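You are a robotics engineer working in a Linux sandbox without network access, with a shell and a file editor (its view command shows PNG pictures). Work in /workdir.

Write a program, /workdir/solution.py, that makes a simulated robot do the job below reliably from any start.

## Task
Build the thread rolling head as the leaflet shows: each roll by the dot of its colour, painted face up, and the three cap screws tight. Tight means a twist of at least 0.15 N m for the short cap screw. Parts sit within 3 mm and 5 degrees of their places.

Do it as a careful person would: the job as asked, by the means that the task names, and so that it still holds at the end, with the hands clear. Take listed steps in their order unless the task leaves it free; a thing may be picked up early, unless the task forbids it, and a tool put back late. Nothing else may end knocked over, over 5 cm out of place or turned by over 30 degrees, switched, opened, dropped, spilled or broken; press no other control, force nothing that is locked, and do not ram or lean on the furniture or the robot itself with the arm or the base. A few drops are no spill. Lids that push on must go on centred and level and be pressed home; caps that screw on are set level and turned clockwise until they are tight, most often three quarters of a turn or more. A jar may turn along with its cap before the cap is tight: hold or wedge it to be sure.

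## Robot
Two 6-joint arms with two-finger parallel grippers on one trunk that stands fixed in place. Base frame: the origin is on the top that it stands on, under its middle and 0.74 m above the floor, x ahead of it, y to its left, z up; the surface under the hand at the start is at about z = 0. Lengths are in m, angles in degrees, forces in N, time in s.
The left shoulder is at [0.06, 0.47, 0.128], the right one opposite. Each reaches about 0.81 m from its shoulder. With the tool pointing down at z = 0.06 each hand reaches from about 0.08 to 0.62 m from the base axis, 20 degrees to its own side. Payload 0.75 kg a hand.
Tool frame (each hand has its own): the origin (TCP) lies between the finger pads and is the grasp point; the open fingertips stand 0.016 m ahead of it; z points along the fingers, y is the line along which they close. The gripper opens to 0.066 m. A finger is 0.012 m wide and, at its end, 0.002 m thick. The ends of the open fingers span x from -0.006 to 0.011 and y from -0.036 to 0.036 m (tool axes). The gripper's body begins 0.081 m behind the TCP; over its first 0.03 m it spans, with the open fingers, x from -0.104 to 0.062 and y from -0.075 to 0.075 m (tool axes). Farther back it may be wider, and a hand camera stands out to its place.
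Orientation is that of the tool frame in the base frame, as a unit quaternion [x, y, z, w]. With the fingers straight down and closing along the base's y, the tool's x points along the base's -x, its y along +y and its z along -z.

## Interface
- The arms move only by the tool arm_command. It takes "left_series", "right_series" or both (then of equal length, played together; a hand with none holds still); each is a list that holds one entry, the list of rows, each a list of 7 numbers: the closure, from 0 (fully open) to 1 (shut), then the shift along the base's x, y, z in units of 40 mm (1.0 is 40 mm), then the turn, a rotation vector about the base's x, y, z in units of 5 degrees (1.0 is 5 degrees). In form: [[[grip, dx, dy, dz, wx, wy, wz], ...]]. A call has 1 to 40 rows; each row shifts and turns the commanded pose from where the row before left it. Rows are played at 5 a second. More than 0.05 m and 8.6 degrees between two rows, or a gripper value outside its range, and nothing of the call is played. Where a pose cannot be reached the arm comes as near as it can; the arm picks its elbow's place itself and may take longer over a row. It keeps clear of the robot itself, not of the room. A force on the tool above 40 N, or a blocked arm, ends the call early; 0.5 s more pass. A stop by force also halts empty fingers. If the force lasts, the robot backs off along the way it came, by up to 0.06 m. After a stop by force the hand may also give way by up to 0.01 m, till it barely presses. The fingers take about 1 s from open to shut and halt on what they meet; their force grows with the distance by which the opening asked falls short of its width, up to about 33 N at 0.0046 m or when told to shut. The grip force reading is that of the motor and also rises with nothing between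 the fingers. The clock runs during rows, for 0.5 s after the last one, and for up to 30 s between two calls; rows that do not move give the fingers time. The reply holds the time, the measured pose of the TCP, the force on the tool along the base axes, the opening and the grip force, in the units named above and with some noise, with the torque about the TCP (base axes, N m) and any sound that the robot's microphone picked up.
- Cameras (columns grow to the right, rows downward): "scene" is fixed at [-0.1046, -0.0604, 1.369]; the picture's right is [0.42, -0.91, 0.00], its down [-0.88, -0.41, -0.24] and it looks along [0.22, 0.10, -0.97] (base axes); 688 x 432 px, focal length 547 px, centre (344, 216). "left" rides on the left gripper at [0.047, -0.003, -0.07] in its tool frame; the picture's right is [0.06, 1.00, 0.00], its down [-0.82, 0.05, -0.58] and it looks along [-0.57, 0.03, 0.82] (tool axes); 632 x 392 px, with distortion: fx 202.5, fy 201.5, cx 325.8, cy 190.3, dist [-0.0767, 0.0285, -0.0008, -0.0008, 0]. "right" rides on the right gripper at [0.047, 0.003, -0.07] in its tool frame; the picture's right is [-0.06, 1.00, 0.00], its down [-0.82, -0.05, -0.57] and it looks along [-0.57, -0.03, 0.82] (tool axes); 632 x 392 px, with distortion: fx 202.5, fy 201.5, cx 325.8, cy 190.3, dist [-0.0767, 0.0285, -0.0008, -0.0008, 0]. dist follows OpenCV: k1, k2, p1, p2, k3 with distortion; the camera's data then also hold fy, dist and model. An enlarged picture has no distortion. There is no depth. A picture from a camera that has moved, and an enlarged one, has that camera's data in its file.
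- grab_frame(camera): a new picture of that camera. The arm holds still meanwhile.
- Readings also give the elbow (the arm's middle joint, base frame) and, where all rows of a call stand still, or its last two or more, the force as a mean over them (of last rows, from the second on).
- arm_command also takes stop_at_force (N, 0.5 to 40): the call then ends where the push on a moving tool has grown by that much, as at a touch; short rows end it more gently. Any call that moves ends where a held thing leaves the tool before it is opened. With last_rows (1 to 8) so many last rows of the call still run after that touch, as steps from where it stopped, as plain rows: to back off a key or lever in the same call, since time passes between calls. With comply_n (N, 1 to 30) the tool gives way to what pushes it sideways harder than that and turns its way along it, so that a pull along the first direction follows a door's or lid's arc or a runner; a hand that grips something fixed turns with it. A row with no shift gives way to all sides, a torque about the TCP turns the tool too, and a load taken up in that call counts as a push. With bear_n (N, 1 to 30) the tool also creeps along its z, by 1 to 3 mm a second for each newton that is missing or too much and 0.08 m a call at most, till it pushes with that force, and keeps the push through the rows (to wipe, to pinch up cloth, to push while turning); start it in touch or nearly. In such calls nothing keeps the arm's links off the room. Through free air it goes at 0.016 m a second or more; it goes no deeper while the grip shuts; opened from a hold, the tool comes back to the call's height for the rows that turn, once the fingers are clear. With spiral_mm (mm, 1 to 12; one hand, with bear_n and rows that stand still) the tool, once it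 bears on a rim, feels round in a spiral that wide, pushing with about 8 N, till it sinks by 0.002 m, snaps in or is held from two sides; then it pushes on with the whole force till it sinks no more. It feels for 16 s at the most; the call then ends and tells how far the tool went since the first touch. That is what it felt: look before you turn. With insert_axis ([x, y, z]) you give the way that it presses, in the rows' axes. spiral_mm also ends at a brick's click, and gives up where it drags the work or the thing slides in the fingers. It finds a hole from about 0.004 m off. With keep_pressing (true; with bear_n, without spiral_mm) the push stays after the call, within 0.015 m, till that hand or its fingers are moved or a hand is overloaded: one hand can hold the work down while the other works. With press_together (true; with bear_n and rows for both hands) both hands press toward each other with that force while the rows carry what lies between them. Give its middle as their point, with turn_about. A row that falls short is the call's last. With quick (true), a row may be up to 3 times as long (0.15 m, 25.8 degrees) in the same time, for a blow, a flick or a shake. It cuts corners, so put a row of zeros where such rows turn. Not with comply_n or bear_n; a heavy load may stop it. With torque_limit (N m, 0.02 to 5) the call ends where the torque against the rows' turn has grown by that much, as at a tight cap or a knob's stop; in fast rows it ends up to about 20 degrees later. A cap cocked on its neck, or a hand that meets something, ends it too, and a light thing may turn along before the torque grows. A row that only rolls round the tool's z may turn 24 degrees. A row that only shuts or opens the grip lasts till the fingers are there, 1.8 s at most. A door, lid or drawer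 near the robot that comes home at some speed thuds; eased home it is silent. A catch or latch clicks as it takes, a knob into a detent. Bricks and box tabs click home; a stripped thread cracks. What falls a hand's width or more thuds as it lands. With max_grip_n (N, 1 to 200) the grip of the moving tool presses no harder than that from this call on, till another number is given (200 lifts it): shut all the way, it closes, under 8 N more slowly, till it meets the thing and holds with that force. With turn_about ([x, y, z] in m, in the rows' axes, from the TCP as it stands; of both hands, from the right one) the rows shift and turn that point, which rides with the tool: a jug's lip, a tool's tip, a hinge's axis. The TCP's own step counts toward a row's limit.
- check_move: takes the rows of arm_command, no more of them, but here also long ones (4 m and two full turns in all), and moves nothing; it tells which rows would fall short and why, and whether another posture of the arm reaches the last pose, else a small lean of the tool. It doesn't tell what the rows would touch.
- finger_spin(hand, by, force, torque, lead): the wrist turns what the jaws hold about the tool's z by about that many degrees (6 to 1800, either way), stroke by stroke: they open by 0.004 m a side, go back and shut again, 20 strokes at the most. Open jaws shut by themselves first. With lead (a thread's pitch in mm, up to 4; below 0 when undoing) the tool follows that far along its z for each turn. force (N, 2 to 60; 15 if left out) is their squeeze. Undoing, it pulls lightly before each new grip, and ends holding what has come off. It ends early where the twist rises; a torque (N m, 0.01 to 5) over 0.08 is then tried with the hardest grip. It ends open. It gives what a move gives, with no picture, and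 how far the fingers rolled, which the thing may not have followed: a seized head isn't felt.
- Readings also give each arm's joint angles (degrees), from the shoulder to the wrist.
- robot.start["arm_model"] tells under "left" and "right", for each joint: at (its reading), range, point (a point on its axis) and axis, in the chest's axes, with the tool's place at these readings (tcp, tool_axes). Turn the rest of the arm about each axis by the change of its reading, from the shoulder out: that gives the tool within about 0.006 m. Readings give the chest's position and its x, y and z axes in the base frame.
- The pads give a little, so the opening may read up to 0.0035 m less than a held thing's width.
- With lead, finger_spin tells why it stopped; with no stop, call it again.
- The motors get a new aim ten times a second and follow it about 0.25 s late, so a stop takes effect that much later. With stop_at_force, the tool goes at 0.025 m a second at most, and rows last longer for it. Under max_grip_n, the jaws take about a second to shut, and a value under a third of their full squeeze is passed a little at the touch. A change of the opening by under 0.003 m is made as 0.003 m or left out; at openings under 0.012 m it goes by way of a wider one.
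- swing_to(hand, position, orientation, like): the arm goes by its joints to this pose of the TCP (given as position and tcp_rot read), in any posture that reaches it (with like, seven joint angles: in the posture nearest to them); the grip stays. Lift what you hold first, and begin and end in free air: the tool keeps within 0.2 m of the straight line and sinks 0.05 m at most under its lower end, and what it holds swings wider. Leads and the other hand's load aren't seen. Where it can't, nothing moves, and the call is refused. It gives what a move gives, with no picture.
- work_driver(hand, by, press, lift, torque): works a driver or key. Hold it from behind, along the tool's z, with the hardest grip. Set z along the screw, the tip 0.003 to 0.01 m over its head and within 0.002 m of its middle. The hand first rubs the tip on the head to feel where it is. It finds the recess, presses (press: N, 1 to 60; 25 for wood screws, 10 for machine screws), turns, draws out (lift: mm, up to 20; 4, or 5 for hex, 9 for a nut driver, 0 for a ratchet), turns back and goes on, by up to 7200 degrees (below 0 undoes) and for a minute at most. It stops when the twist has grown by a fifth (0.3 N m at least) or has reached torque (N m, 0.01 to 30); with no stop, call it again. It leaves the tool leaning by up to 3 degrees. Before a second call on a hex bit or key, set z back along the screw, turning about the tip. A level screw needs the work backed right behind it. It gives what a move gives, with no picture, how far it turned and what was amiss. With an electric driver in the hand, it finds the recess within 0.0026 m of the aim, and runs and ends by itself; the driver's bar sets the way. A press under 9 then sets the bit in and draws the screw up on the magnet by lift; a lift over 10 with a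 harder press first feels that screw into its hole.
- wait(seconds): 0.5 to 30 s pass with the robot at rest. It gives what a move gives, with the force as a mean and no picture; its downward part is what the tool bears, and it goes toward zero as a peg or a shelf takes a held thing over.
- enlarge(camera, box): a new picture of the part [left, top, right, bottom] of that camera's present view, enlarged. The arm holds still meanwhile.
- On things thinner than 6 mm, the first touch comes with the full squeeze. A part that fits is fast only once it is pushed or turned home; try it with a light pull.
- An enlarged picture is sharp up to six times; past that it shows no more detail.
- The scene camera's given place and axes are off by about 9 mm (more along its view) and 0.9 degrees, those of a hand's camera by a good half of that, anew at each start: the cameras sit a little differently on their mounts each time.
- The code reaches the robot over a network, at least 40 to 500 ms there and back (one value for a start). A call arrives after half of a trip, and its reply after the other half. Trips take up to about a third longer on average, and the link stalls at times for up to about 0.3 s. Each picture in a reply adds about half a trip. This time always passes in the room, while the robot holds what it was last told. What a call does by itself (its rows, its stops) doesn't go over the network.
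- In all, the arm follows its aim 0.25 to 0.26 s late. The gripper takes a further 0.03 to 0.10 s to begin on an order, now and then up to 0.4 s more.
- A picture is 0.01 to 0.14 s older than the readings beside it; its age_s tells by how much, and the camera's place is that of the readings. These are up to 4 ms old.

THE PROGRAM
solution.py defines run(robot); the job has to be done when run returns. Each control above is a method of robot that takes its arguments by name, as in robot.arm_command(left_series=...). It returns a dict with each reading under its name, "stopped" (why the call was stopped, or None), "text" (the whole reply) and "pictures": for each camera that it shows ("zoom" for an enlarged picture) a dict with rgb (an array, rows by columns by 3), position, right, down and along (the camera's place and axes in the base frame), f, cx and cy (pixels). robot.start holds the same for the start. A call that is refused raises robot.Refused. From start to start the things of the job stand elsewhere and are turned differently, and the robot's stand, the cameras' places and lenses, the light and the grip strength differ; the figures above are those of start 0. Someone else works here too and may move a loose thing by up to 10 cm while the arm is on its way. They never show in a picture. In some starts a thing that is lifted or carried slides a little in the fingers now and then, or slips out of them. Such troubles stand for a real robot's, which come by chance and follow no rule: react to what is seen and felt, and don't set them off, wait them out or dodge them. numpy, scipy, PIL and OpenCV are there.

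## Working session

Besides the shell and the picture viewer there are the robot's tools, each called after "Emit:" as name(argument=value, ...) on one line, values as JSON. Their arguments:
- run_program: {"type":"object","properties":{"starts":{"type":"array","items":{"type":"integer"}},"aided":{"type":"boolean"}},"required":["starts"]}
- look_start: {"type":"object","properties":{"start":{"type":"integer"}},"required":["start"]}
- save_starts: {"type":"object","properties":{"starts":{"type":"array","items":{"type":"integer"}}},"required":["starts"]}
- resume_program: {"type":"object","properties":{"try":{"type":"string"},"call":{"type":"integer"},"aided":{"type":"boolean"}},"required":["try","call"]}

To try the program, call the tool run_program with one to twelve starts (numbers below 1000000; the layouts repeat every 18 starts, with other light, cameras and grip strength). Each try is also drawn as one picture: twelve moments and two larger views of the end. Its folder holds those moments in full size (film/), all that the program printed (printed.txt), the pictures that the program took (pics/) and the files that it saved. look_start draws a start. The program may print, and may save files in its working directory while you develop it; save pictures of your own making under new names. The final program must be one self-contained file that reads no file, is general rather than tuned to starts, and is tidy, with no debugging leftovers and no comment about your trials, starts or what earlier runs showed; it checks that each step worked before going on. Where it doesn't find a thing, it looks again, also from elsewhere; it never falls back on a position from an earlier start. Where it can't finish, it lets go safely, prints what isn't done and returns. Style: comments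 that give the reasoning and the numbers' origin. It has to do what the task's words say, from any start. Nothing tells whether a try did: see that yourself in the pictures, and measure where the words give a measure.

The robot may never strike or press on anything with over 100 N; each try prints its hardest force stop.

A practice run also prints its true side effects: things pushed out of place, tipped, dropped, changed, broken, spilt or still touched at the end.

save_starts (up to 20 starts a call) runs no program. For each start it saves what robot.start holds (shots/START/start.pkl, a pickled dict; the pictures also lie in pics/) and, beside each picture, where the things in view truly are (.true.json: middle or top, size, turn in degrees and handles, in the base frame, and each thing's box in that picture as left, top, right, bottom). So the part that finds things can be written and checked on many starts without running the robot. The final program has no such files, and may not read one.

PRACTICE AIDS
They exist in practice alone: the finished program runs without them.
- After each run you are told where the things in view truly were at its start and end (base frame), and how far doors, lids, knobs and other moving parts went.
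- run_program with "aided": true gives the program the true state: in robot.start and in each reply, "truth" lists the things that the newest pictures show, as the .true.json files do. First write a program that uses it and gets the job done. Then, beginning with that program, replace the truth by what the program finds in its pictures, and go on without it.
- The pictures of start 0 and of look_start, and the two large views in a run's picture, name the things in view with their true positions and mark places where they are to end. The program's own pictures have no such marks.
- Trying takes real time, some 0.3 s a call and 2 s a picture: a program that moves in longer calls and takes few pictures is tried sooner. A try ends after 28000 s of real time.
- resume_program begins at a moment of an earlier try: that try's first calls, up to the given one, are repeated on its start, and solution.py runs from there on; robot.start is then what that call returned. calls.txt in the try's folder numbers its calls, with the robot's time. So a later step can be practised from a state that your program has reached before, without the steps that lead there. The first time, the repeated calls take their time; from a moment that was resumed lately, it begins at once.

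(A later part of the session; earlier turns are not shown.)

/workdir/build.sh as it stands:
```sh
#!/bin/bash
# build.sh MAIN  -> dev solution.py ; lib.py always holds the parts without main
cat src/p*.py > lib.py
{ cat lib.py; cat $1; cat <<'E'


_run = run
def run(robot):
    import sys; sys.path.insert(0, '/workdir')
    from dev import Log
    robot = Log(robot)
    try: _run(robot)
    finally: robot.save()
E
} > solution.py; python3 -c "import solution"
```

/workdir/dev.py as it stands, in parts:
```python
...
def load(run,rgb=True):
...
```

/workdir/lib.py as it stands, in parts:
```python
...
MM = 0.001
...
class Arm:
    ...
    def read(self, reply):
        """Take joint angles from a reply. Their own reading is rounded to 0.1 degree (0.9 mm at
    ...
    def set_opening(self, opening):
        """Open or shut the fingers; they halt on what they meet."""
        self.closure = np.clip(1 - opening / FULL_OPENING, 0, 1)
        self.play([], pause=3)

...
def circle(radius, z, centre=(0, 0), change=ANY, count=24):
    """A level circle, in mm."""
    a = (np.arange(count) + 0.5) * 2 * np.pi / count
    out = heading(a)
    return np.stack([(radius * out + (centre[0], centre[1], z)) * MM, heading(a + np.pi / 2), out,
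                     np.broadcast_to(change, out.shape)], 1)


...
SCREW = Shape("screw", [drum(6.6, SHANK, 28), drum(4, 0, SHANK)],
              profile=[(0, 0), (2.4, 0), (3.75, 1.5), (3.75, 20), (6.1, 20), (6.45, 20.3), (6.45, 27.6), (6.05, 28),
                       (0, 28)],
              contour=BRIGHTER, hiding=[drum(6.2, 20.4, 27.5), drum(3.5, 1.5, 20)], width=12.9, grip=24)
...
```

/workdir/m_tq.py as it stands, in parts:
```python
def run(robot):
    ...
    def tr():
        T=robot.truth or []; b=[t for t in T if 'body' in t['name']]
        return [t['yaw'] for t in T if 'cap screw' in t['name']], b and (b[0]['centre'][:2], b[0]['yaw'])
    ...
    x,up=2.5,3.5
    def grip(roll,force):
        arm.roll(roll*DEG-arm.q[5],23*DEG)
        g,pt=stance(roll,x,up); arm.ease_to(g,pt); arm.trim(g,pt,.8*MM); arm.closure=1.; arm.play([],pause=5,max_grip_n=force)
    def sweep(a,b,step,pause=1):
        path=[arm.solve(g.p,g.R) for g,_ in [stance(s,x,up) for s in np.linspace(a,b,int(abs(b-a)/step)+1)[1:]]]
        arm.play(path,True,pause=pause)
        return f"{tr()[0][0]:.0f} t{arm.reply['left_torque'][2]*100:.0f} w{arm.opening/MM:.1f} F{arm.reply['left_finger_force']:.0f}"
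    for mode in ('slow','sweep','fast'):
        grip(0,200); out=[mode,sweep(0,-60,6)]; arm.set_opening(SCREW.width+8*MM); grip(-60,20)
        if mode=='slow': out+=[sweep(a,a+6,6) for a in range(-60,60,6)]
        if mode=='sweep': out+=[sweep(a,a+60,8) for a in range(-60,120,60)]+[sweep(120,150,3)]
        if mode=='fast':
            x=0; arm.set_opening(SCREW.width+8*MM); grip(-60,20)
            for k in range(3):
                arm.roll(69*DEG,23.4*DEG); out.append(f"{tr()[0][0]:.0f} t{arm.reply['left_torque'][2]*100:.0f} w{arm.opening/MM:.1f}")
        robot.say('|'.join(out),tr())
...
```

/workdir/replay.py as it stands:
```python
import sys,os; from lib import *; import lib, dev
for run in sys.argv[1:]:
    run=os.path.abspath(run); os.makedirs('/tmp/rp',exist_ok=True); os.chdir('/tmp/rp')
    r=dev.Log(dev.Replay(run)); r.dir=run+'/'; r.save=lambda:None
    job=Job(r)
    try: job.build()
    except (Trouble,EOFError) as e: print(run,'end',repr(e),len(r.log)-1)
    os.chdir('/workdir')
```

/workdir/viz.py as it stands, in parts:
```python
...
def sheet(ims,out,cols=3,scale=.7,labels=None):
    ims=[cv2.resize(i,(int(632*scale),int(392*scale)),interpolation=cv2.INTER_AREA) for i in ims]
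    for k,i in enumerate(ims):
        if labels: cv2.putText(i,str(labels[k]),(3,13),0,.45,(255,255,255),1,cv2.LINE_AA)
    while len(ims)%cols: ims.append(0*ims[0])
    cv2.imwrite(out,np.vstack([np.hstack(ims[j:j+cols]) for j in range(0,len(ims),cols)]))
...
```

```bash
cd /workdir && grep -v trim runs/020_start6/say.txt | cut -c1-900 | tail -n 4; echo; sed -n '/^\[262/,/^\[293/p' runs/017_start0/say.txt | cut -c1-170; sed -n '/^\[366/,/^\[408/p' runs/017_start2/say.txt | cut -c1-170
```

```text
[8 985s]     down [-0.  -0.7 -1.3] [-55.8  31.3  70.2  -1.7  78.5   0.3]
[37 1027s] slow|-38 t2 w11.2 F32|-44 t-2 w12.2 F18|-49 t4 w12.2 F17|-43 t4 w10.9 F20|-48 t3 w10.9 F19|-54 t3 w10.9 F20|-60 t0 w10.9 F20|-66 t6 w10.9 F20|-72 t2 w10.9 F19|-78 t4 w10.9 F19|-84 t5 w10.9 F20|-89 t10 w10.9 F19|-93 t15 w10.9 F20|-97 t17 w10.9 F20|-97 t17 w11.2 F21|-98 t12 w11.7 F20|-98 t8 w12.0 F21|-99 t10 w12.2 F21|-99 t7 w12.2 F21|-99 t4 w12.0 F21|-99 t1 w11.7 F20 ([-99.0, 18.0, 0.0], ([0.292, 0.064], -100.0))
[52 1062s] sweep|-39 t-1 w11.2 F33|-84 t4 w10.7 F19|-97 t2 w11.4 F18|-98 t-2 w11.7 F19|-99 t14 w11.7 F22 ([-99.0, 18.0, 0.0], ([0.292, 0.064], -100.0))
[71 1097s] fast|-38 t1 w11.2 F33|-91 t11 w10.9|-97 t17 w10.9|-98 t15 w11.2 ([-98.0, 17.0, -1.0], ([0.293, 0.063], -101.0))

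[262 501s]   head 0.99 0.12 [ 0.2 -0.1  0.3] [ 0. -0.  0.]
[262 501s]   inspect plate 0.79 0.8 [ 0.2 -0.4  0.1] [0.3 0.  0.1]
[262 501s] add screw 2 right 4.64 [404.1 -67.9  20.3] lean 7.5
[265 512s]   look screw [(np.float64(1.0), np.float64(0.62)), (np.float64(1.0), np.float64(0.62))] [0.  0.2 0.2] 0.34
[267 517s]     trim 0.01 [-0.  -0.1 -0.6]
[269 521s]     down [ 1.  -0.2  1.8] [48.  37.6 69.   2.3 68.2  2.6]
[270 523s]   shut 12.0 33.1 [-0.8 -0.8 -1.9]
[273 528s]   load 0.9 0.68 grip [ 1.6  0.  -2.8] foot [ 0.9 -0.  -2.7] [ 0.1 -1.5 -0.3]
[273 528s]   head 1.0 0.43 [-0.1 -0.4 -0.3] [-0.  0.  0.]
[273 528s]   plate 0.68 0.44 [ 0.3 -0.  68.9] -0.01 [-0.1 -0.3 -0.3]
[275 531s]   load 0.68 0.72 grip [ 0.6 -0.  -1. ] foot [ 0.4 -0.  -1. ] [-0.1 -0.3  0.1]
[275 531s]   head 1.0 0.4 [-0.1  0.3  0.1] [-0.  0.  0.]
[275 531s]   plate 0.92 0.12 [ 0.2 -0.1 68.9] -0.08 [ 0.1  0.1 -0. ]
[276 533s]     trim 0.65 [ 0.3 -0.9  1. ]
[277 535s]     trim 0.34 [ 0.2 -0.3  1.6]
[278 537s]   lower to 14.0 [ 2.4  3.  24.5] [ 1.9  3.1 14.2] 12.0
[278 537s] CAUGHT screw
[281 541s]   load 0.84 0.71 grip [-0.1 -0.1  0.3] foot [ 2.3 -0.  -0. ] [-0.1  5.7  0.3]
[281 541s]   head 1.0 0.43 [-0.1  0.1 -0. ] [-0.  0.  0.]
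[281 541s]   plate 0.72 0.33 [ 0.3 -0.1 68.7] 0.08 [-0.1 -0.  -0.1]
[283 544s]   load 0.86 0.69 grip [-0.2 -0.1  0.5] foot [-0.1 -0.   0.4] [-0.1  0.3  0.3]
[283 544s]   head 1.0 0.42 [ 0.1 -0.3 -0. ] [ 0.  0. -0.]
[283 544s]   plate 0.83 0.21 [ 0.2 -0.2 68.6] 0.03 [ 0.1  0.1 -0.2]
[284 546s]     trim -0.21 [0.2 1.  4. ]
[285 549s]   lower to 14.0 [ 2.5  5.7 23.2] [ 1.7  2.6 15.3] 12.0
[285 549s] CAUGHT screw
[288 553s]   load 0.67 0.77 grip [ 3.6 -0.  -1.5] foot [ 2.8 -0.1 -1.4] [ 0.  -2.1 -0.6]
[288 553s]   head 1.0 0.43 [ 0.1  0.3 -0. ] [0. 0. 0.]
[288 553s]   plate 0.72 0.48 [ 0.2 -0.2 68.8] 0.12 [-0.  -0.1  0.2]
[290 556s]   load 0.74 0.7 grip [-3.7 -0.1  2.3] foot [ 0.1 -0.1  1.3] [-0.   9.3  0.2]
[290 556s]   head 1.0 0.42 [-0.3 -0.2 -0.1] [-0. -0.  0.]
[290 556s]   plate 0.86 0.19 [ 0.2 -0.2 68.6] 0.18 [-0.   0.1 -0.2]
[291 558s]     trim 1.06 [ 1.1 -0.2  0.5]
[292 560s]     trim -0.48 [-0.3  0.5 -1.3]
[293 562s]   lower to 14.0 [-0.1 -0.  14.4] [0.5 0.3 1.7] 12.0
[366 670s] add screw 2 left 11.7 [280.  -39.1   6.1] lean 45.0
[369 680s]   look screw [(np.float64(0.92), np.float64(0.97)), (np.float64(0.9), np.float64(0.97))] [ 1.2  0.4 -0.3] 1.47
[371 685s]     trim -0.31 [ 0.7 -0.7 -0.4]
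[373 689s]     down [ 0.8 -0.1  0.4] [-52.7  42.4  73.1 -35.7  66.  -81.9]
[374 690s]   shut 12.0 26.7 [-0.2 -0.5  0.3]
[377 700s]   load 0.92 0.74 grip [-0.2  0.   1.1] foot [-0.1  0.1  1. ] [-0.   0.2  0.3]
[377 700s]   head 0.92 0.22 [-0.6 -0.4  0.1] [-0.   0.   0.2]
[377 700s]   plate 0.89 0.62 [ 0.2 -0.2 69.5] 0.05 [-0.1  0.4  0.2]
[380 704s]   load 0.72 0.69 grip [-2.2 -0.1  9. ] foot [-2.5  0.2  9.2] [-0.  -0.8  0.8]
[380 704s]   plate 0.8 0.45 [-0.3 -0.7 69.7] 0.2 [0.8 0.  0.2]
[381 706s]     trim -0.15 [ 0.4 -1.1  0.9]
[382 709s]   lower to 14.0 [ 1.  -0.4 15.1] [ 1.  -0.5  4.1] 12.0
[383 711s]   lower to 6.0 [ 0.1 -2.3 14.7] [-0.9  3.6 13.8] 12.0
[384 713s]   lower to 5.0 [ 0.1 -3.5 14.8] [ 1.1  1.5 13.8] 12.0
[384 713s] CAUGHT screw
[387 718s]   load 0.78 0.68 grip [ 0.4  0.2 -2. ] foot [ 1.2 -0.8 -2.8] [ 0.   2.7 -3.5]
[387 718s]   plate 0.83 0.79 [ 0.4 -0.6 69.5] 0.03 [-0.6  0.3 -0.3]
[390 722s]   load 0.72 0.7 grip [ 0.6 -0.1 -0.8] foot [-0.1 -0.2  0. ] [ 0.  -2.6 -0.4]
[390 722s]   plate 0.82 0.47 [-0.1 -0.6 69.6] 0.2 [ 0.4 -0.2  0.1]
[391 724s]     trim -0.5 [ 0.6 -0.4  0.3]
[392 726s]   lower to 14.0 [ 0.2 -0.4 16.3] [1.4 0.7 9.1] 12.0
[393 728s]   lower to 6.0 [ 0.  -1.5 15.9] [-0.2  4.  15.6] 12.0
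[394 731s]   lower to 5.0 [-3.1 -2.9 14.9] [-1.8  2.1 15.5] 12.0
[394 731s] CAUGHT screw
[397 736s]   load 0.76 0.74 grip [ 2.9 -0.1 -9.3] foot [ 2.   0.3 -8.4] [-0.  -3.1  1.5]
[397 736s]   head 0.92 0.21 [-0.   0.1 -0.2] [-0.  -0.  -0.1]
[397 736s]   plate 0.88 0.72 [ 0.2 -0.3 69.5] 0.17 [-0.5 -0.1 -0.1]
[400 740s]   load 0.68 0.73 grip [ 0.  -0.  -0.5] foot [ 0.3  0.  -0.7] [-0.   0.9  0.2]
[400 740s]   plate 0.77 0.44 [-0.1 -0.7 70.1] 0.21 [0.5 0.1 0.6]
[401 743s]     trim -0.08 [ 0.2 -0.5  0.6]
[402 745s]   lower to 14.0 [-1.5 -1.2 18. ] [-0.8  0.1  8.5] 11.8
[403 747s]   lower to 6.0 [-3.8 -1.8  8.2] [-0.8  1.   6.6] 11.8
[404 749s]   lower to 5.0 [-3.9 -1.9  8. ] [-3.4  3.3  5. ] 11.8
[408 754s]   plate 0.8 0.37 [-0.6 -0.7 70.2] 0.23 [ 0.3 -0.3  0.1]
```

```bash
cd /workdir && cat > solution.py <<'E'
def run(robot):
    rows=[[[1,0,0,0,0,0,0]]*8]
    r=robot.arm_command(left_series=rows,right_series=rows)
    r=robot.wait(seconds=1)
    print('F',r['left_finger_force'],r['right_finger_force'],r['left_gripper_width'])
E
```

```text
(no output)
```

Emit:
run_program(starts=[2,7,6,1,3,4,5,10,11,12,13,14], aided=true)

```text
start 2: the program ran to its end; ended at 5 s after 2 calls; force stops 0; side effects: none; picture: runs/021_start2/film.png
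truly, at the start (base frame, m): rolling head body middle [0.176, 0.084, 0.035], turned -132.0 degrees; roll spindle middle [0.317, 0.24, 0.036], turned -102.0 degrees; bronze thrust ring middle [0.255, 0.496, 0.004], turned -108.0 degrees; red thread roll middle [0.128, -0.227, 0.013], turned 156.0 degrees; roll spindle middle [0.308, 0.197, 0.036], turned -102.0 degrees; bronze thrust ring middle [0.385, 0.301, 0.004], turned -57.0 degrees; yellow thread roll middle [0.333, -0.298, 0.013], turned -156.0 degrees; roll spindle middle [0.299, 0.154, 0.036], turned -102.0 degrees; bronze thrust ring middle [0.141, 0.281, 0.004], turned 177.0 degrees; blue thread roll middle [0.135, -0.066, 0.013], turned -24.0 degrees; front plate middle [0.435, 0.403, 0.011], turned -31.0 degrees; short cap screw middle [0.174, -0.128, 0.005], turned 80.0 degrees; short cap screw middle [0.279, -0.097, 0.005], turned -92.0 degrees; short cap screw middle [0.319, -0.146, 0.005], turned -58.0 degrees; yellow hex key middle [0.373, -0.1, 0.065], turned 1.0 degrees; spindle block middle [0.308, 0.197, 0.011], turned -102.0 degrees
truly, at the end (base frame, m): rolling head body middle [0.176, 0.084, 0.035], turned -132.0 degrees; roll spindle middle [0.317, 0.24, 0.036], turned -102.0 degrees; bronze thrust ring middle [0.255, 0.496, 0.004], turned -108.0 degrees; red thread roll middle [0.128, -0.227, 0.013], turned 156.0 degrees; roll spindle middle [0.308, 0.197, 0.036], turned -102.0 degrees; bronze thrust ring middle [0.385, 0.301, 0.004], turned -57.0 degrees; yellow thread roll middle [0.333, -0.298, 0.013], turned -156.0 degrees; roll spindle middle [0.299, 0.154, 0.036], turned -102.0 degrees; bronze thrust ring middle [0.141, 0.281, 0.004], turned 177.0 degrees; blue thread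 roll middle [0.135, -0.066, 0.013], turned -24.0 degrees; front plate middle [0.435, 0.403, 0.011], turned -31.0 degrees; short cap screw middle [0.174, -0.128, 0.005], turned 80.0 degrees; short cap screw middle [0.279, -0.097, 0.005], turned -92.0 degrees; short cap screw middle [0.319, -0.146, 0.005], turned -58.0 degrees; yellow hex key middle [0.373, -0.1, 0.065], turned 1.0 degrees; job card middle [0.61, -0.37, 0.0], turned -85.0 degrees
F 19.4 20.1 0.0

start 7: the program ran to its end; ended at 5 s after 2 calls; force stops 0; side effects: none; picture: runs/021_start7/film.png
truly, at the start (base frame, m): rolling head body middle [0.139, 0.272, 0.035], turned 140.0 degrees; roll spindle middle [0.384, 0.113, 0.036], turned -83.0 degrees; bronze thrust ring middle [0.201, 0.134, 0.004], turned 175.0 degrees; red thread roll middle [0.115, -0.202, 0.013], turned -95.0 degrees; roll spindle middle [0.389, 0.07, 0.036], turned -83.0 degrees; bronze thrust ring middle [0.244, 0.064, 0.004], turned -152.0 degrees; yellow thread roll middle [0.144, -0.262, 0.013], turned 93.0 degrees; roll spindle middle [0.395, 0.026, 0.036], turned -83.0 degrees; bronze thrust ring middle [0.243, -0.012, 0.004], turned -11.0 degrees; blue thread roll middle [0.247, -0.127, 0.013], turned -80.0 degrees; front plate middle [0.333, 0.275, 0.011], turned -44.0 degrees; short cap screw middle [0.197, -0.121, 0.005], turned -39.0 degrees; short cap screw middle [0.383, -0.189, 0.005], turned 0.0 degrees; short cap screw middle [0.247, -0.248, 0.005], turned 29.0 degrees; yellow hex key middle [0.32, -0.246, 0.065], turned 0.0 degrees; spindle block middle [0.389, 0.07, 0.011], turned -83.0 degrees
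truly, at the end (base frame, m): rolling head body middle [0.139, 0.272, 0.035], turned 140.0 degrees; roll spindle middle [0.384, 0.113, 0.036], turned -83.0 degrees; bronze thrust ring middle [0.201, 0.134, 0.004], turned 175.0 degrees; red thread roll middle [0.115, -0.202, 0.013], turned -95.0 degrees; roll spindle middle [0.389, 0.07, 0.036], turned -83.0 degrees; bronze thrust ring middle [0.244, 0.064, 0.004], turned -152.0 degrees; yellow thread roll middle [0.144, -0.262, 0.013], turned 93.0 degrees; roll spindle middle [0.395, 0.026, 0.036], turned -83.0 degrees; bronze thrust ring middle [0.243, -0.012, 0.004], turned -11.0 degrees; blue thread roll middle [0.247, -0.127, 0.013], turned -80.0 degrees; front plate middle [0.333, 0.275, 0.011], turned -44.0 degrees; short cap screw middle [0.197, -0.121, 0.005], turned -39.0 degrees; short cap screw middle [0.383, -0.189, 0.005], turned 0.0 degrees; short cap screw middle [0.247, -0.248, 0.005], turned 29.0 degrees; yellow hex key middle [0.32, -0.246, 0.065], turned 0.0 degrees; spindle block middle [0.389, 0.07, 0.011], turned -83.0 degrees
F 14.7 15.7 0.0

start 6: the program ran to its end; ended at 5 s after 2 calls; force stops 0; side effects: none; picture: runs/021_start6/film.png
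truly, at the start (base frame, m): rolling head body middle [0.292, 0.064, 0.035], turned -99.0 degrees; roll spindle middle [0.313, 0.288, 0.036], turned -73.0 degrees; bronze thrust ring middle [0.458, 0.205, 0.004], turned 76.0 degrees; red thread roll middle [0.177, 0.017, 0.013], turned -100.0 degrees; roll spindle middle [0.326, 0.246, 0.036], turned -73.0 degrees; bronze thrust ring middle [0.155, 0.181, 0.004], turned -17.0 degrees; yellow thread roll middle [0.286, -0.134, 0.013], turned 1.0 degrees; roll spindle middle [0.338, 0.204, 0.036], turned -73.0 degrees; bronze thrust ring middle [0.215, 0.334, 0.004], turned -51.0 degrees; blue thread roll middle [0.264, -0.061, 0.013], turned -19.0 degrees; front plate middle [0.467, 0.382, 0.011], turned -70.0 degrees; short cap screw middle [0.427, -0.014, 0.005], turned -1.0 degrees; short cap screw middle [0.37, -0.108, 0.019], turned -90.0 degrees; short cap screw middle [0.535, -0.08, 0.005], turned -107.0 degrees; yellow hex key middle [0.37, -0.196, 0.065], turned 0.0 degrees; screw block middle [0.37, -0.13, 0.028], turned -90.0 degrees
truly, at the end (base frame, m): rolling head body middle [0.292, 0.064, 0.035], turned -99.0 degrees; roll spindle middle [0.313, 0.288, 0.036], turned -73.0 degrees; bronze thrust ring middle [0.458, 0.205, 0.004], turned 76.0 degrees; red thread roll middle [0.177, 0.017, 0.013], turned -100.0 degrees; roll spindle middle [0.326, 0.246, 0.036], turned -73.0 degrees; bronze thrust ring middle [0.155, 0.181, 0.004], turned -17.0 degrees; yellow thread roll middle [0.286, -0.134, 0.013], turned 1.0 degrees; roll spindle middle [0.338, 0.204, 0.036], turned -73.0 degrees; bronze thrust ring middle [0.215, 0.334, 0.004], turned -51.0 degrees; blue thread roll middle [0.264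, -0.061, 0.013], turned -19.0 degrees; front plate middle [0.467, 0.382, 0.011], turned -70.0 degrees; short cap screw middle [0.427, -0.014, 0.005], turned -1.0 degrees; short cap screw middle [0.37, -0.108, 0.019], turned -90.0 degrees; short cap screw middle [0.535, -0.08, 0.005], turned -107.0 degrees; yellow hex key middle [0.37, -0.196, 0.065], turned 0.0 degrees; screw block middle [0.37, -0.13, 0.028], turned -90.0 degrees
F 26.1 23.6 0.0

start 1: the program ran to its end; ended at 5 s after 2 calls; force stops 0; side effects: none; picture: runs/021_start1/film.png
truly, at the start (base frame, m): rolling head body middle [0.201, 0.254, 0.035], turned -133.0 degrees; roll spindle middle [0.347, 0.21, 0.036], turned -94.0 degrees; bronze thrust ring middle [0.373, 0.063, 0.004], turned -23.0 degrees; red thread roll middle [0.136, -0.07, 0.013], turned -174.0 degrees; roll spindle middle [0.344, 0.166, 0.036], turned -94.0 degrees; bronze thrust ring middle [0.278, 0.059, 0.004], turned 90.0 degrees; yellow thread roll middle [0.387, -0.224, 0.013], turned 101.0 degrees; roll spindle middle [0.341, 0.122, 0.036], turned -94.0 degrees; bronze thrust ring middle [0.249, 0.141, 0.004], turned 20.0 degrees; blue thread roll middle [0.174, 0.02, 0.013], turned -128.0 degrees; front plate middle [0.275, 0.428, 0.011], turned 158.0 degrees; short cap screw middle [0.446, 0.04, 0.005], turned -40.0 degrees; short cap screw middle [0.364, -0.007, 0.005], turned 132.0 degrees; short cap screw middle [0.46, -0.143, 0.005], turned -12.0 degrees; yellow hex key middle [0.313, -0.203, 0.065], turned 4.0 degrees; screw block middle [0.308, -0.137, 0.028], turned -86.0 degrees
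truly, at the end (base frame, m): rolling head body middle [0.201, 0.254, 0.035], turned -133.0 degrees; roll spindle middle [0.347, 0.21, 0.036], turned -94.0 degrees; bronze thrust ring middle [0.373, 0.063, 0.004], turned -23.0 degrees; red thread roll middle [0.136, -0.07, 0.013], turned -174.0 degrees; roll spindle middle [0.344, 0.166, 0.036], turned -94.0 degrees; bronze thrust ring middle [0.278, 0.059, 0.004], turned 90.0 degrees; yellow thread roll middle [0.387, -0.224, 0.013], turned 101.0 degrees; roll spindle middle [0.341, 0.122, 0.036], turned -94.0 degrees; bronze thrust ring middle [0.249, 0.141, 0.004], turned 20.0 degrees; blue thread roll middle [0.174, 0.02, 0.013], turned -128.0 degrees; front plate middle [0.275, 0.428, 0.011], turned 158.0 degrees; short cap screw middle [0.446, 0.04, 0.005], turned -40.0 degrees; short cap screw middle [0.364, -0.007, 0.005], turned 132.0 degrees; short cap screw middle [0.46, -0.143, 0.005], turned -12.0 degrees; yellow hex key middle [0.313, -0.203, 0.065], turned 4.0 degrees; screw block middle [0.308, -0.137, 0.028], turned -86.0 degrees
F 17.7 19.1 0.0

start 3: the program ran to its end; ended at 5 s after 2 calls; force stops 0; side effects: none; picture: runs/021_start3/film.png
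truly, at the start (base frame, m): rolling head body middle [0.156, 0.161, 0.035], turned -110.0 degrees; roll spindle middle [0.417, 0.263, 0.036], turned -104.0 degrees; bronze thrust ring middle [0.19, 0.339, 0.004], turned -133.0 degrees; red thread roll middle [0.154, -0.174, 0.013], turned -14.0 degrees; roll spindle middle [0.406, 0.22, 0.036], turned -104.0 degrees; bronze thrust ring middle [0.184, 0.268, 0.004], turned 92.0 degrees; yellow thread roll middle [0.281, -0.141, 0.013], turned 140.0 degrees; roll spindle middle [0.396, 0.178, 0.036], turned -104.0 degrees; bronze thrust ring middle [0.288, 0.301, 0.004], turned -170.0 degrees; blue thread roll middle [0.157, 0.053, 0.013], turned -81.0 degrees; front plate middle [0.534, 0.382, 0.011], turned -150.0 degrees; short cap screw middle [0.359, 0.101, 0.005], turned -62.0 degrees; short cap screw middle [0.436, -0.03, 0.019], turned -91.0 degrees; short cap screw middle [0.41, -0.177, 0.005], turned 176.0 degrees; yellow hex key middle [0.435, -0.118, 0.065], turned -1.0 degrees; spindle block middle [0.406, 0.22, 0.011], turned -104.0 degrees
truly, at the end (base frame, m): rolling head body middle [0.156, 0.161, 0.035], turned -110.0 degrees; roll spindle middle [0.417, 0.263, 0.036], turned -104.0 degrees; bronze thrust ring middle [0.19, 0.339, 0.004], turned -133.0 degrees; red thread roll middle [0.154, -0.174, 0.013], turned -14.0 degrees; roll spindle middle [0.406, 0.22, 0.036], turned -104.0 degrees; bronze thrust ring middle [0.184, 0.268, 0.004], turned 92.0 degrees; yellow thread roll middle [0.281, -0.141, 0.013], turned 140.0 degrees; roll spindle middle [0.396, 0.178, 0.036], turned -104.0 degrees; bronze thrust ring middle [0.288, 0.301, 0.004], turned -170.0 degrees; blue thread roll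 middle [0.157, 0.053, 0.013], turned -81.0 degrees; front plate middle [0.534, 0.382, 0.011], turned -150.0 degrees; short cap screw middle [0.359, 0.101, 0.005], turned -62.0 degrees; short cap screw middle [0.436, -0.03, 0.019], turned -91.0 degrees; short cap screw middle [0.41, -0.177, 0.005], turned 176.0 degrees; yellow hex key middle [0.435, -0.118, 0.065], turned -1.0 degrees; spindle block middle [0.406, 0.22, 0.011], turned -104.0 degrees
F 20.2 21.0 0.0

start 4: the program ran to its end; ended at 5 s after 2 calls; force stops 0; side effects: none; picture: runs/021_start4/film.png
truly, at the start (base frame, m): rolling head body middle [0.22, 0.111, 0.035], turned 35.0 degrees; roll spindle middle [0.476, 0.175, 0.036], turned -102.0 degrees; bronze thrust ring middle [0.31, 0.226, 0.004], turned 118.0 degrees; red thread roll middle [0.25, -0.118, 0.013], turned -105.0 degrees; roll spindle middle [0.466, 0.132, 0.036], turned -102.0 degrees; bronze thrust ring middle [0.1, 0.145, 0.004], turned -99.0 degrees; yellow thread roll middle [0.191, -0.268, 0.013], turned -162.0 degrees; roll spindle middle [0.457, 0.089, 0.036], turned -102.0 degrees; bronze thrust ring middle [0.23, 0.233, 0.004], turned -97.0 degrees; blue thread roll middle [0.173, -0.046, 0.013], turned 168.0 degrees; front plate middle [0.389, 0.364, 0.011], turned -159.0 degrees; short cap screw middle [0.227, -0.017, 0.005], turned 122.0 degrees; short cap screw middle [0.467, -0.073, 0.005], turned 46.0 degrees; short cap screw middle [0.479, -0.135, 0.005], turned -14.0 degrees; yellow hex key middle [0.365, -0.212, 0.065], turned -3.0 degrees; spindle block middle [0.466, 0.132, 0.011], turned -102.0 degrees
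truly, at the end (base frame, m): rolling head body middle [0.22, 0.111, 0.035], turned 35.0 degrees; roll spindle middle [0.476, 0.175, 0.036], turned -102.0 degrees; bronze thrust ring middle [0.31, 0.226, 0.004], turned 118.0 degrees; red thread roll middle [0.25, -0.118, 0.013], turned -105.0 degrees; roll spindle middle [0.466, 0.132, 0.036], turned -102.0 degrees; bronze thrust ring middle [0.1, 0.145, 0.004], turned -99.0 degrees; yellow thread roll middle [0.191, -0.268, 0.013], turned -162.0 degrees; roll spindle middle [0.457, 0.089, 0.036], turned -102.0 degrees; bronze thrust ring middle [0.23, 0.233, 0.004], turned -97.0 degrees; blue thread roll middle [0.173, -0.046, 0.013], turned 168.0 degrees; front plate middle [0.389, 0.364, 0.011], turned -159.0 degrees; short cap screw middle [0.227, -0.017, 0.005], turned 122.0 degrees; short cap screw middle [0.467, -0.073, 0.005], turned 46.0 degrees; short cap screw middle [0.479, -0.135, 0.005], turned -14.0 degrees; yellow hex key middle [0.365, -0.212, 0.065], turned -3.0 degrees; spindle block middle [0.466, 0.132, 0.011], turned -102.0 degrees
F 24.3 24.3 0.0

start 5: the program ran to its end; ended at 5 s after 2 calls; force stops 0; side effects: none; picture: runs/021_start5/film.png
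truly, at the start (base frame, m): rolling head body middle [0.161, 0.07, 0.035], turned 108.0 degrees; roll spindle middle [0.316, 0.196, 0.036], turned -94.0 degrees; bronze thrust ring middle [0.191, 0.366, 0.004], turned 0.0 degrees; red thread roll middle [0.203, -0.224, 0.013], turned -139.0 degrees; roll spindle middle [0.313, 0.152, 0.036], turned -94.0 degrees; bronze thrust ring middle [0.129, 0.179, 0.004], turned 148.0 degrees; yellow thread roll middle [0.16, -0.345, 0.013], turned 2.0 degrees; roll spindle middle [0.309, 0.108, 0.036], turned -94.0 degrees; bronze thrust ring middle [0.38, -0.057, 0.004], turned -176.0 degrees; blue thread roll middle [0.282, 0.005, 0.013], turned -125.0 degrees; front plate middle [0.356, 0.382, 0.011], turned -117.0 degrees; short cap screw middle [0.263, -0.059, 0.005], turned 49.0 degrees; short cap screw middle [0.362, -0.01, 0.005], turned -36.0 degrees; short cap screw middle [0.378, -0.151, 0.005], turned 114.0 degrees; yellow hex key middle [0.32, -0.246, 0.065], turned 0.0 degrees; spindle block middle [0.313, 0.152, 0.011], turned -94.0 degrees
truly, at the end (base frame, m): rolling head body middle [0.161, 0.07, 0.035], turned 108.0 degrees; roll spindle middle [0.316, 0.196, 0.036], turned -94.0 degrees; bronze thrust ring middle [0.191, 0.366, 0.004], turned 0.0 degrees; red thread roll middle [0.203, -0.224, 0.013], turned -139.0 degrees; roll spindle middle [0.313, 0.152, 0.036], turned -94.0 degrees; bronze thrust ring middle [0.129, 0.179, 0.004], turned 148.0 degrees; yellow thread roll middle [0.16, -0.345, 0.013], turned 2.0 degrees; roll spindle middle [0.309, 0.108, 0.036], turned -94.0 degrees; bronze thrust ring middle [0.38, -0.057, 0.004], turned -176.0 degrees; blue thread roll middle [0.282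, 0.005, 0.013], turned -125.0 degrees; front plate middle [0.356, 0.382, 0.011], turned -117.0 degrees; short cap screw middle [0.263, -0.059, 0.005], turned 49.0 degrees; short cap screw middle [0.362, -0.01, 0.005], turned -36.0 degrees; short cap screw middle [0.378, -0.151, 0.005], turned 114.0 degrees; yellow hex key middle [0.32, -0.246, 0.065], turned 0.0 degrees; spindle block middle [0.313, 0.152, 0.011], turned -94.0 degrees
F 21.6 21.2 0.0

start 10: the program ran to its end; ended at 5 s after 2 calls; force stops 0; side effects: none; picture: runs/021_start10/film.png
truly, at the start (base frame, m): rolling head body middle [0.256, 0.09, 0.035], turned -70.0 degrees; roll spindle middle [0.463, 0.148, 0.036], turned -81.0 degrees; bronze thrust ring middle [0.16, 0.231, 0.004], turned 30.0 degrees; red thread roll middle [0.138, 0.0, 0.013], turned -10.0 degrees; roll spindle middle [0.47, 0.105, 0.036], turned -81.0 degrees; bronze thrust ring middle [0.277, 0.217, 0.004], turned -98.0 degrees; yellow thread roll middle [0.212, -0.259, 0.013], turned 74.0 degrees; roll spindle middle [0.477, 0.061, 0.036], turned -81.0 degrees; bronze thrust ring middle [0.209, 0.451, 0.004], turned 10.0 degrees; blue thread roll middle [0.251, -0.105, 0.013], turned 119.0 degrees; front plate middle [0.414, 0.38, 0.011], turned -24.0 degrees; short cap screw middle [0.36, 0.076, 0.005], turned 82.0 degrees; short cap screw middle [0.306, -0.204, 0.005], turned 58.0 degrees; short cap screw middle [0.229, -0.171, 0.005], turned 15.0 degrees; yellow hex key middle [0.37, -0.196, 0.065], turned 0.0 degrees; screw block middle [0.37, -0.13, 0.028], turned -90.0 degrees
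truly, at the end (base frame, m): rolling head body middle [0.256, 0.09, 0.035], turned -70.0 degrees; roll spindle middle [0.463, 0.148, 0.036], turned -81.0 degrees; bronze thrust ring middle [0.16, 0.231, 0.004], turned 30.0 degrees; red thread roll middle [0.138, 0.0, 0.013], turned -10.0 degrees; roll spindle middle [0.47, 0.105, 0.036], turned -81.0 degrees; bronze thrust ring middle [0.277, 0.217, 0.004], turned -98.0 degrees; yellow thread roll middle [0.212, -0.259, 0.013], turned 74.0 degrees; roll spindle middle [0.477, 0.061, 0.036], turned -81.0 degrees; bronze thrust ring middle [0.209, 0.451, 0.004], turned 10.0 degrees; blue thread roll middle [0.251, -0.105, 0.013], turned 119.0 degrees; front plate middle [0.414, 0.38, 0.011], turned -24.0 degrees; short cap screw middle [0.36, 0.076, 0.005], turned 82.0 degrees; short cap screw middle [0.306, -0.204, 0.005], turned 58.0 degrees; short cap screw middle [0.229, -0.171, 0.005], turned 15.0 degrees; yellow hex key middle [0.37, -0.196, 0.065], turned 0.0 degrees; screw block middle [0.37, -0.13, 0.028], turned -90.0 degrees
F 18.9 21.5 0.0

start 11: the program ran to its end; ended at 5 s after 2 calls; force stops 0; side effects: none; picture: runs/021_start11/film.png
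truly, at the start (base frame, m): rolling head body middle [0.152, 0.111, 0.035], turned -46.0 degrees; roll spindle middle [0.318, 0.212, 0.036], turned -104.0 degrees; bronze thrust ring middle [0.428, 0.15, 0.004], turned 122.0 degrees; red thread roll middle [0.201, -0.193, 0.013], turned 98.0 degrees; roll spindle middle [0.308, 0.169, 0.036], turned -104.0 degrees; bronze thrust ring middle [0.425, 0.212, 0.004], turned -22.0 degrees; yellow thread roll middle [0.259, -0.1, 0.013], turned -80.0 degrees; roll spindle middle [0.297, 0.126, 0.036], turned -104.0 degrees; bronze thrust ring middle [0.409, 0.077, 0.004], turned 125.0 degrees; blue thread roll middle [0.174, -0.06, 0.013], turned 3.0 degrees; front plate middle [0.259, 0.38, 0.011], turned -130.0 degrees; short cap screw middle [0.312, -0.02, 0.005], turned -29.0 degrees; short cap screw middle [0.449, -0.06, 0.005], turned -29.0 degrees; short cap screw middle [0.204, -0.117, 0.005], turned 37.0 degrees; yellow hex key middle [0.37, -0.196, 0.065], turned 0.0 degrees; screw block middle [0.37, -0.13, 0.028], turned -90.0 degrees
truly, at the end (base frame, m): rolling head body middle [0.152, 0.111, 0.035], turned -46.0 degrees; roll spindle middle [0.318, 0.212, 0.036], turned -104.0 degrees; bronze thrust ring middle [0.428, 0.15, 0.004], turned 122.0 degrees; red thread roll middle [0.201, -0.193, 0.013], turned 98.0 degrees; roll spindle middle [0.308, 0.169, 0.036], turned -104.0 degrees; bronze thrust ring middle [0.425, 0.212, 0.004], turned -22.0 degrees; yellow thread roll middle [0.259, -0.1, 0.013], turned -80.0 degrees; roll spindle middle [0.297, 0.126, 0.036], turned -104.0 degrees; bronze thrust ring middle [0.409, 0.077, 0.004], turned 125.0 degrees; blue thread roll middle [0.174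, -0.06, 0.013], turned 3.0 degrees; front plate middle [0.259, 0.38, 0.011], turned -130.0 degrees; short cap screw middle [0.312, -0.02, 0.005], turned -29.0 degrees; short cap screw middle [0.449, -0.06, 0.005], turned -29.0 degrees; short cap screw middle [0.204, -0.117, 0.005], turned 37.0 degrees; yellow hex key middle [0.37, -0.196, 0.065], turned 0.0 degrees; screw block middle [0.37, -0.13, 0.028], turned -90.0 degrees
F 17.3 17.1 0.0

start 12: the program ran to its end; ended at 5 s after 2 calls; force stops 0; side effects: none; picture: runs/021_start12/film.png
truly, at the start (base frame, m): rolling head body middle [0.265, 0.076, 0.035], turned -99.0 degrees; roll spindle middle [0.456, 0.184, 0.036], turned -103.0 degrees; bronze thrust ring middle [0.182, 0.408, 0.004], turned 22.0 degrees; red thread roll middle [0.164, -0.057, 0.013], turned 27.0 degrees; roll spindle middle [0.446, 0.141, 0.036], turned -103.0 degrees; bronze thrust ring middle [0.324, 0.183, 0.004], turned 11.0 degrees; yellow thread roll middle [0.281, -0.24, 0.013], turned -24.0 degrees; roll spindle middle [0.436, 0.098, 0.036], turned -103.0 degrees; bronze thrust ring middle [0.363, 0.314, 0.004], turned 72.0 degrees; blue thread roll middle [0.16, 0.033, 0.013], turned 80.0 degrees; front plate middle [0.51, 0.386, 0.011], turned 51.0 degrees; short cap screw middle [0.448, -0.004, 0.005], turned -66.0 degrees; short cap screw middle [0.387, -0.1, 0.019], turned -94.0 degrees; short cap screw middle [0.461, -0.156, 0.005], turned -143.0 degrees; yellow hex key middle [0.381, -0.188, 0.065], turned -4.0 degrees; screw block middle [0.385, -0.122, 0.028], turned -94.0 degrees
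truly, at the end (base frame, m): rolling head body middle [0.265, 0.076, 0.035], turned -99.0 degrees; roll spindle middle [0.456, 0.184, 0.036], turned -103.0 degrees; bronze thrust ring middle [0.182, 0.408, 0.004], turned 22.0 degrees; red thread roll middle [0.164, -0.057, 0.013], turned 27.0 degrees; roll spindle middle [0.446, 0.141, 0.036], turned -103.0 degrees; bronze thrust ring middle [0.324, 0.183, 0.004], turned 11.0 degrees; yellow thread roll middle [0.281, -0.24, 0.013], turned -24.0 degrees; roll spindle middle [0.436, 0.098, 0.036], turned -103.0 degrees; bronze thrust ring middle [0.363, 0.314, 0.004], turned 72.0 degrees; blue thread roll middle [0.16, 0.033, 0.013], turned 80.0 degrees; front plate middle [0.51, 0.386, 0.011], turned 51.0 degrees; short cap screw middle [0.448, -0.004, 0.005], turned -66.0 degrees; short cap screw middle [0.387, -0.1, 0.019], turned -94.0 degrees; yellow hex key middle [0.381, -0.188, 0.065], turned -4.0 degrees; screw block middle [0.385, -0.122, 0.028], turned -94.0 degrees; spindle block middle [0.446, 0.141, 0.011], turned -103.0 degrees
F 23.3 20.4 0.0

start 13: the program ran to its end; ended at 5 s after 2 calls; force stops 0; side effects: none; picture: runs/021_start13/film.png
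truly, at the start (base frame, m): rolling head body middle [0.244, 0.086, 0.035], turned -97.0 degrees; roll spindle middle [0.45, 0.256, 0.036], turned -112.0 degrees; bronze thrust ring middle [0.229, 0.393, 0.004], turned -173.0 degrees; red thread roll middle [0.189, -0.104, 0.013], turned 158.0 degrees; roll spindle middle [0.433, 0.215, 0.036], turned -112.0 degrees; bronze thrust ring middle [0.368, 0.075, 0.004], turned -85.0 degrees; yellow thread roll middle [0.237, -0.221, 0.013], turned 57.0 degrees; roll spindle middle [0.416, 0.174, 0.036], turned -112.0 degrees; bronze thrust ring middle [0.281, 0.263, 0.004], turned 76.0 degrees; blue thread roll middle [0.226, -0.024, 0.013], turned -75.0 degrees; front plate middle [0.295, 0.52, 0.011], turned 21.0 degrees; short cap screw middle [0.462, -0.071, 0.005], turned -4.0 degrees; short cap screw middle [0.432, -0.018, 0.005], turned 94.0 degrees; short cap screw middle [0.448, -0.241, 0.005], turned -10.0 degrees; yellow hex key middle [0.35, -0.201, 0.065], turned -2.0 degrees; spindle block middle [0.433, 0.215, 0.011], turned -112.0 degrees
truly, at the end (base frame, m): rolling head body middle [0.244, 0.086, 0.035], turned -97.0 degrees; roll spindle middle [0.45, 0.256, 0.036], turned -112.0 degrees; bronze thrust ring middle [0.229, 0.393, 0.004], turned -173.0 degrees; red thread roll middle [0.189, -0.104, 0.013], turned 158.0 degrees; roll spindle middle [0.433, 0.215, 0.036], turned -112.0 degrees; bronze thrust ring middle [0.368, 0.075, 0.004], turned -85.0 degrees; yellow thread roll middle [0.237, -0.221, 0.013], turned 57.0 degrees; roll spindle middle [0.416, 0.174, 0.036], turned -112.0 degrees; bronze thrust ring middle [0.281, 0.263, 0.004], turned 76.0 degrees; blue thread roll middle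 [0.226, -0.024, 0.013], turned -75.0 degrees; front plate middle [0.295, 0.52, 0.011], turned 21.0 degrees; short cap screw middle [0.462, -0.071, 0.005], turned -4.0 degrees; short cap screw middle [0.432, -0.018, 0.005], turned 94.0 degrees; short cap screw middle [0.448, -0.241, 0.005], turned -10.0 degrees; yellow hex key middle [0.35, -0.201, 0.065], turned -2.0 degrees; spindle block middle [0.433, 0.215, 0.011], turned -112.0 degrees
F 25.7 23.1 0.0

start 14: the program ran to its end; ended at 5 s after 2 calls; force stops 0; side effects: none; picture: runs/021_start14/film.png
truly, at the start (base frame, m): rolling head body middle [0.266, 0.051, 0.035], turned -91.0 degrees; roll spindle middle [0.329, 0.248, 0.036], turned -92.0 degrees; bronze thrust ring middle [0.176, 0.256, 0.004], turned -154.0 degrees; red thread roll middle [0.254, -0.145, 0.013], turned -64.0 degrees; roll spindle middle [0.328, 0.204, 0.036], turned -92.0 degrees; bronze thrust ring middle [0.092, 0.289, 0.004], turned 24.0 degrees; yellow thread roll middle [0.148, -0.1, 0.013], turned 147.0 degrees; roll spindle middle [0.326, 0.16, 0.036], turned -92.0 degrees; bronze thrust ring middle [0.264, 0.347, 0.004], turned -11.0 degrees; blue thread roll middle [0.229, -0.056, 0.013], turned 126.0 degrees; front plate middle [0.386, 0.374, 0.011], turned -180.0 degrees; short cap screw middle [0.426, 0.126, 0.005], turned 2.0 degrees; short cap screw middle [0.38, 0.028, 0.005], turned -27.0 degrees; short cap screw middle [0.493, -0.022, 0.005], turned -12.0 degrees; yellow hex key middle [0.37, -0.196, 0.065], turned 0.0 degrees; spindle block middle [0.328, 0.204, 0.011], turned -92.0 degrees
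truly, at the end (base frame, m): rolling head body middle [0.266, 0.051, 0.035], turned -91.0 degrees; roll spindle middle [0.329, 0.248, 0.036], turned -92.0 degrees; bronze thrust ring middle [0.176, 0.256, 0.004], turned -154.0 degrees; red thread roll middle [0.254, -0.145, 0.013], turned -64.0 degrees; roll spindle middle [0.328, 0.204, 0.036], turned -92.0 degrees; bronze thrust ring middle [0.092, 0.289, 0.004], turned 24.0 degrees; yellow thread roll middle [0.148, -0.1, 0.013], turned 147.0 degrees; roll spindle middle [0.326, 0.16, 0.036], turned -92.0 degrees; bronze thrust ring middle [0.264, 0.347, 0.004], turned -11.0 degrees; blue thread roll middle [0.229, -0.056, 0.013], turned 126.0 degrees; front plate middle [0.386, 0.374, 0.011], turned -180.0 degrees; short cap screw middle [0.426, 0.126, 0.005], turned 2.0 degrees; short cap screw middle [0.38, 0.028, 0.005], turned -27.0 degrees; short cap screw middle [0.493, -0.022, 0.005], turned -12.0 degrees; yellow hex key middle [0.37, -0.196, 0.065], turned 0.0 degrees; spindle block middle [0.328, 0.204, 0.011], turned -92.0 degrees
F 17.3 16.7 0.0
```

```bash
cd /workdir && python3 - <<'E'
s=open('/workdir/m_tq.py').read()
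a=s.index("    for mode in"); 
s=s[:a]+'''    def st(): return f"{tr()[0][0]:.0f} t{arm.reply['left_torque'][2]*100:.0f} w{arm.opening/MM:.1f}"
    for mode in ('dwell','many'):
        grip(0,200); out=[mode,sweep(0,-60,6)]; arm.set_opening(SCREW.width+8*MM); grip(-120,20); a=-120
        if mode=='dwell':
            out+=[sweep(a,a+24,6)]; a+=24
            for k in range(20):
                out+=[sweep(a,a+4,4)]; a+=4
                if arm.reply['left_torque'][2]>.13:
                    for j in range(2): arm.read(robot.wait(seconds=10)); out+=['W'+st()]
                if tr()[0][0]<-95 and arm.opening>11.8*MM: break
        else:
            for k in range(3):
                out+=[sweep(a,a+120,4) for a in (-120,0)]; arm.set_opening(SCREW.width+8*MM); grip(-120,20)
        robot.say('|'.join(out),tr())
        arm.set_opening(SCREW.width+8*MM)
'''
open('/workdir/m_tq.py','w').write(s)
E
./build.sh m_tq.py
```

```text
(no output)
```

Emit:
resume_program(try="017_start6", call=457, aided=true)

```text
start 6: the program ran to its end; ended at 1246 s after 77 calls; force stops 0; side effects: none; picture: runs/022_start6/film.png
truly, at the start (base frame, m): rolling head body middle [0.292, 0.064, 0.035], turned -99.0 degrees; roll spindle middle [0.313, 0.288, 0.036], turned -73.0 degrees; bronze thrust ring middle [0.458, 0.205, 0.004], turned 76.0 degrees; red thread roll middle [0.177, 0.017, 0.013], turned -100.0 degrees; roll spindle middle [0.326, 0.246, 0.036], turned -73.0 degrees; bronze thrust ring middle [0.155, 0.181, 0.004], turned -17.0 degrees; yellow thread roll middle [0.286, -0.134, 0.013], turned 1.0 degrees; roll spindle middle [0.338, 0.204, 0.036], turned -73.0 degrees; bronze thrust ring middle [0.215, 0.334, 0.004], turned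 -51.0 degrees; blue thread roll middle [0.264, -0.061, 0.013], turned -19.0 degrees; front plate middle [0.467, 0.382, 0.011], turned -70.0 degrees; short cap screw middle [0.427, -0.014, 0.005], turned -1.0 degrees; short cap screw middle [0.37, -0.108, 0.019], turned -90.0 degrees; short cap screw middle [0.535, -0.08, 0.005], turned -107.0 degrees; yellow hex key middle [0.37, -0.196, 0.065], turned 0.0 degrees; screw block middle [0.37, -0.13, 0.028], turned -90.0 degrees
truly, at the end (base frame, m): rolling head body middle [0.292, 0.064, 0.035], turned -100.0 degrees; roll spindle middle [0.265, 0.069, 0.052], turned -163.0 degrees; red thread roll middle [0.265, 0.068, 0.056], turned -111.0 degrees; roll spindle middle [0.31, 0.085, 0.052], turned -114.0 degrees; yellow thread roll middle [0.31, 0.085, 0.056], turned -54.0 degrees; roll spindle middle [0.302, 0.037, 0.052], turned -55.0 degrees; blue thread roll middle [0.302, 0.037, 0.056], turned 31.0 degrees; front plate middle [0.3, 0.062, 0.08], turned -101.0 degrees; short cap screw middle [0.337, 0.056, 0.071], turned -101.0 degrees; short cap screw middle [0.263, 0.03, 0.079], turned 18.0 degrees; short cap screw middle [0.277, 0.106, 0.071], turned 0.0 degrees; spindle block middle [0.326, 0.246, 0.011], turned -73.0 degrees; screw block middle [0.37, -0.13, 0.028], turned -90.0 degrees; yellow hex key middle [0.37, -0.196, 0.065], turned 0.0 degrees; leaflet middle [0.665, 0.148, 0.133], turned -90.0 degrees
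```

```bash
cd /workdir && grep -v trim runs/022_start6/say.txt | cut -c1-900 | tail -n 2; cat > pv.py <<'E'
# pv.py RUN out idx... : the program's pictures at these call numbers with the fits drawn
import sys; from viz import *
run=sys.argv[1]; idx=[int(x) for x in sys.argv[3:]]
lg,notes,ps=load(run,False); F={i:k for i,a,k in notes if a[0]=='fits'}; ims=[]; L=[]
for i in idx:
    p=min(ps,key=lambda p:abs(p['i']-i)); im=(255*(cv2.imread(p['file'])/255)**.7).astype('u1')
    for px,g in F.get(p['i'],{}).get('fits',[]):
        for (x,y),k in zip(px,g): cv2.circle(im,(int(x*8+.5),int(y*8+.5)),8,(0,255,255) if k>.5 else (0,0,255),-1,cv2.LINE_AA,3)
    ims.append(im); L.append(p['i'])
sheet(ims,sys.argv[2],cols=2 if len(ims)<=4 else 3,scale=.9 if len(ims)<=4 else .66,labels=L)
E
python3 pv.py runs/017_start0 v/a.png 273 275 288 347; python3 pv.py runs/017_start2 v/b.png 377 380 397 408
```

```text
[49 1156s] dwell|-26 t-1 w10.9 F33|-47 t1 w10.7 F19|-51 t1 w10.7 F19|-55 t-2 w10.7 F20|-59 t-3 w10.7 F20|-63 t1 w10.7 F19|-67 t5 w10.7 F20|-71 t5 w10.7 F20|-75 t-2 w10.7 F20|-79 t2 w10.7 F20|-83 t2 w10.7 F20|-87 t7 w10.7 F19|-90 t10 w10.7 F19|-93 t8 w10.9 F19|-95 t15 w10.9 F20|W-96 t7 w10.9|W-97 t4 w10.9|-97 t20 w10.9 F20|W-98 t5 w10.9|W-98 t8 w10.9|-99 t17 w11.2 F21|W-100 t7 w11.2|W-100 t10 w11.2|-100 t17 w11.2 F22|W-101 t9 w11.2|W-101 t9 w11.2|-101 t14 w11.4 F22|W-101 t13 w11.4|W-101 t6 w11.4|-102 t13 w11.7 F20|-102 t14 w12.0 F21|W-102 t7 w12.0|W-102 t7 w12.0 ([-102.0, 18.0, 0.0], ([0.292, 0.064], -100.0))
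[76 1244s] many|-43 t1 w12.0 F33|-96 t-2 w11.4 F20|-97 t-3 w11.4 F20|-98 t2 w11.7 F19|-99 t0 w11.7 F19|-100 t6 w11.7 F20|-101 t6 w11.7 F20 ([-101.0, 18.0, 0.0], ([0.292, 0.064], -100.0))
```

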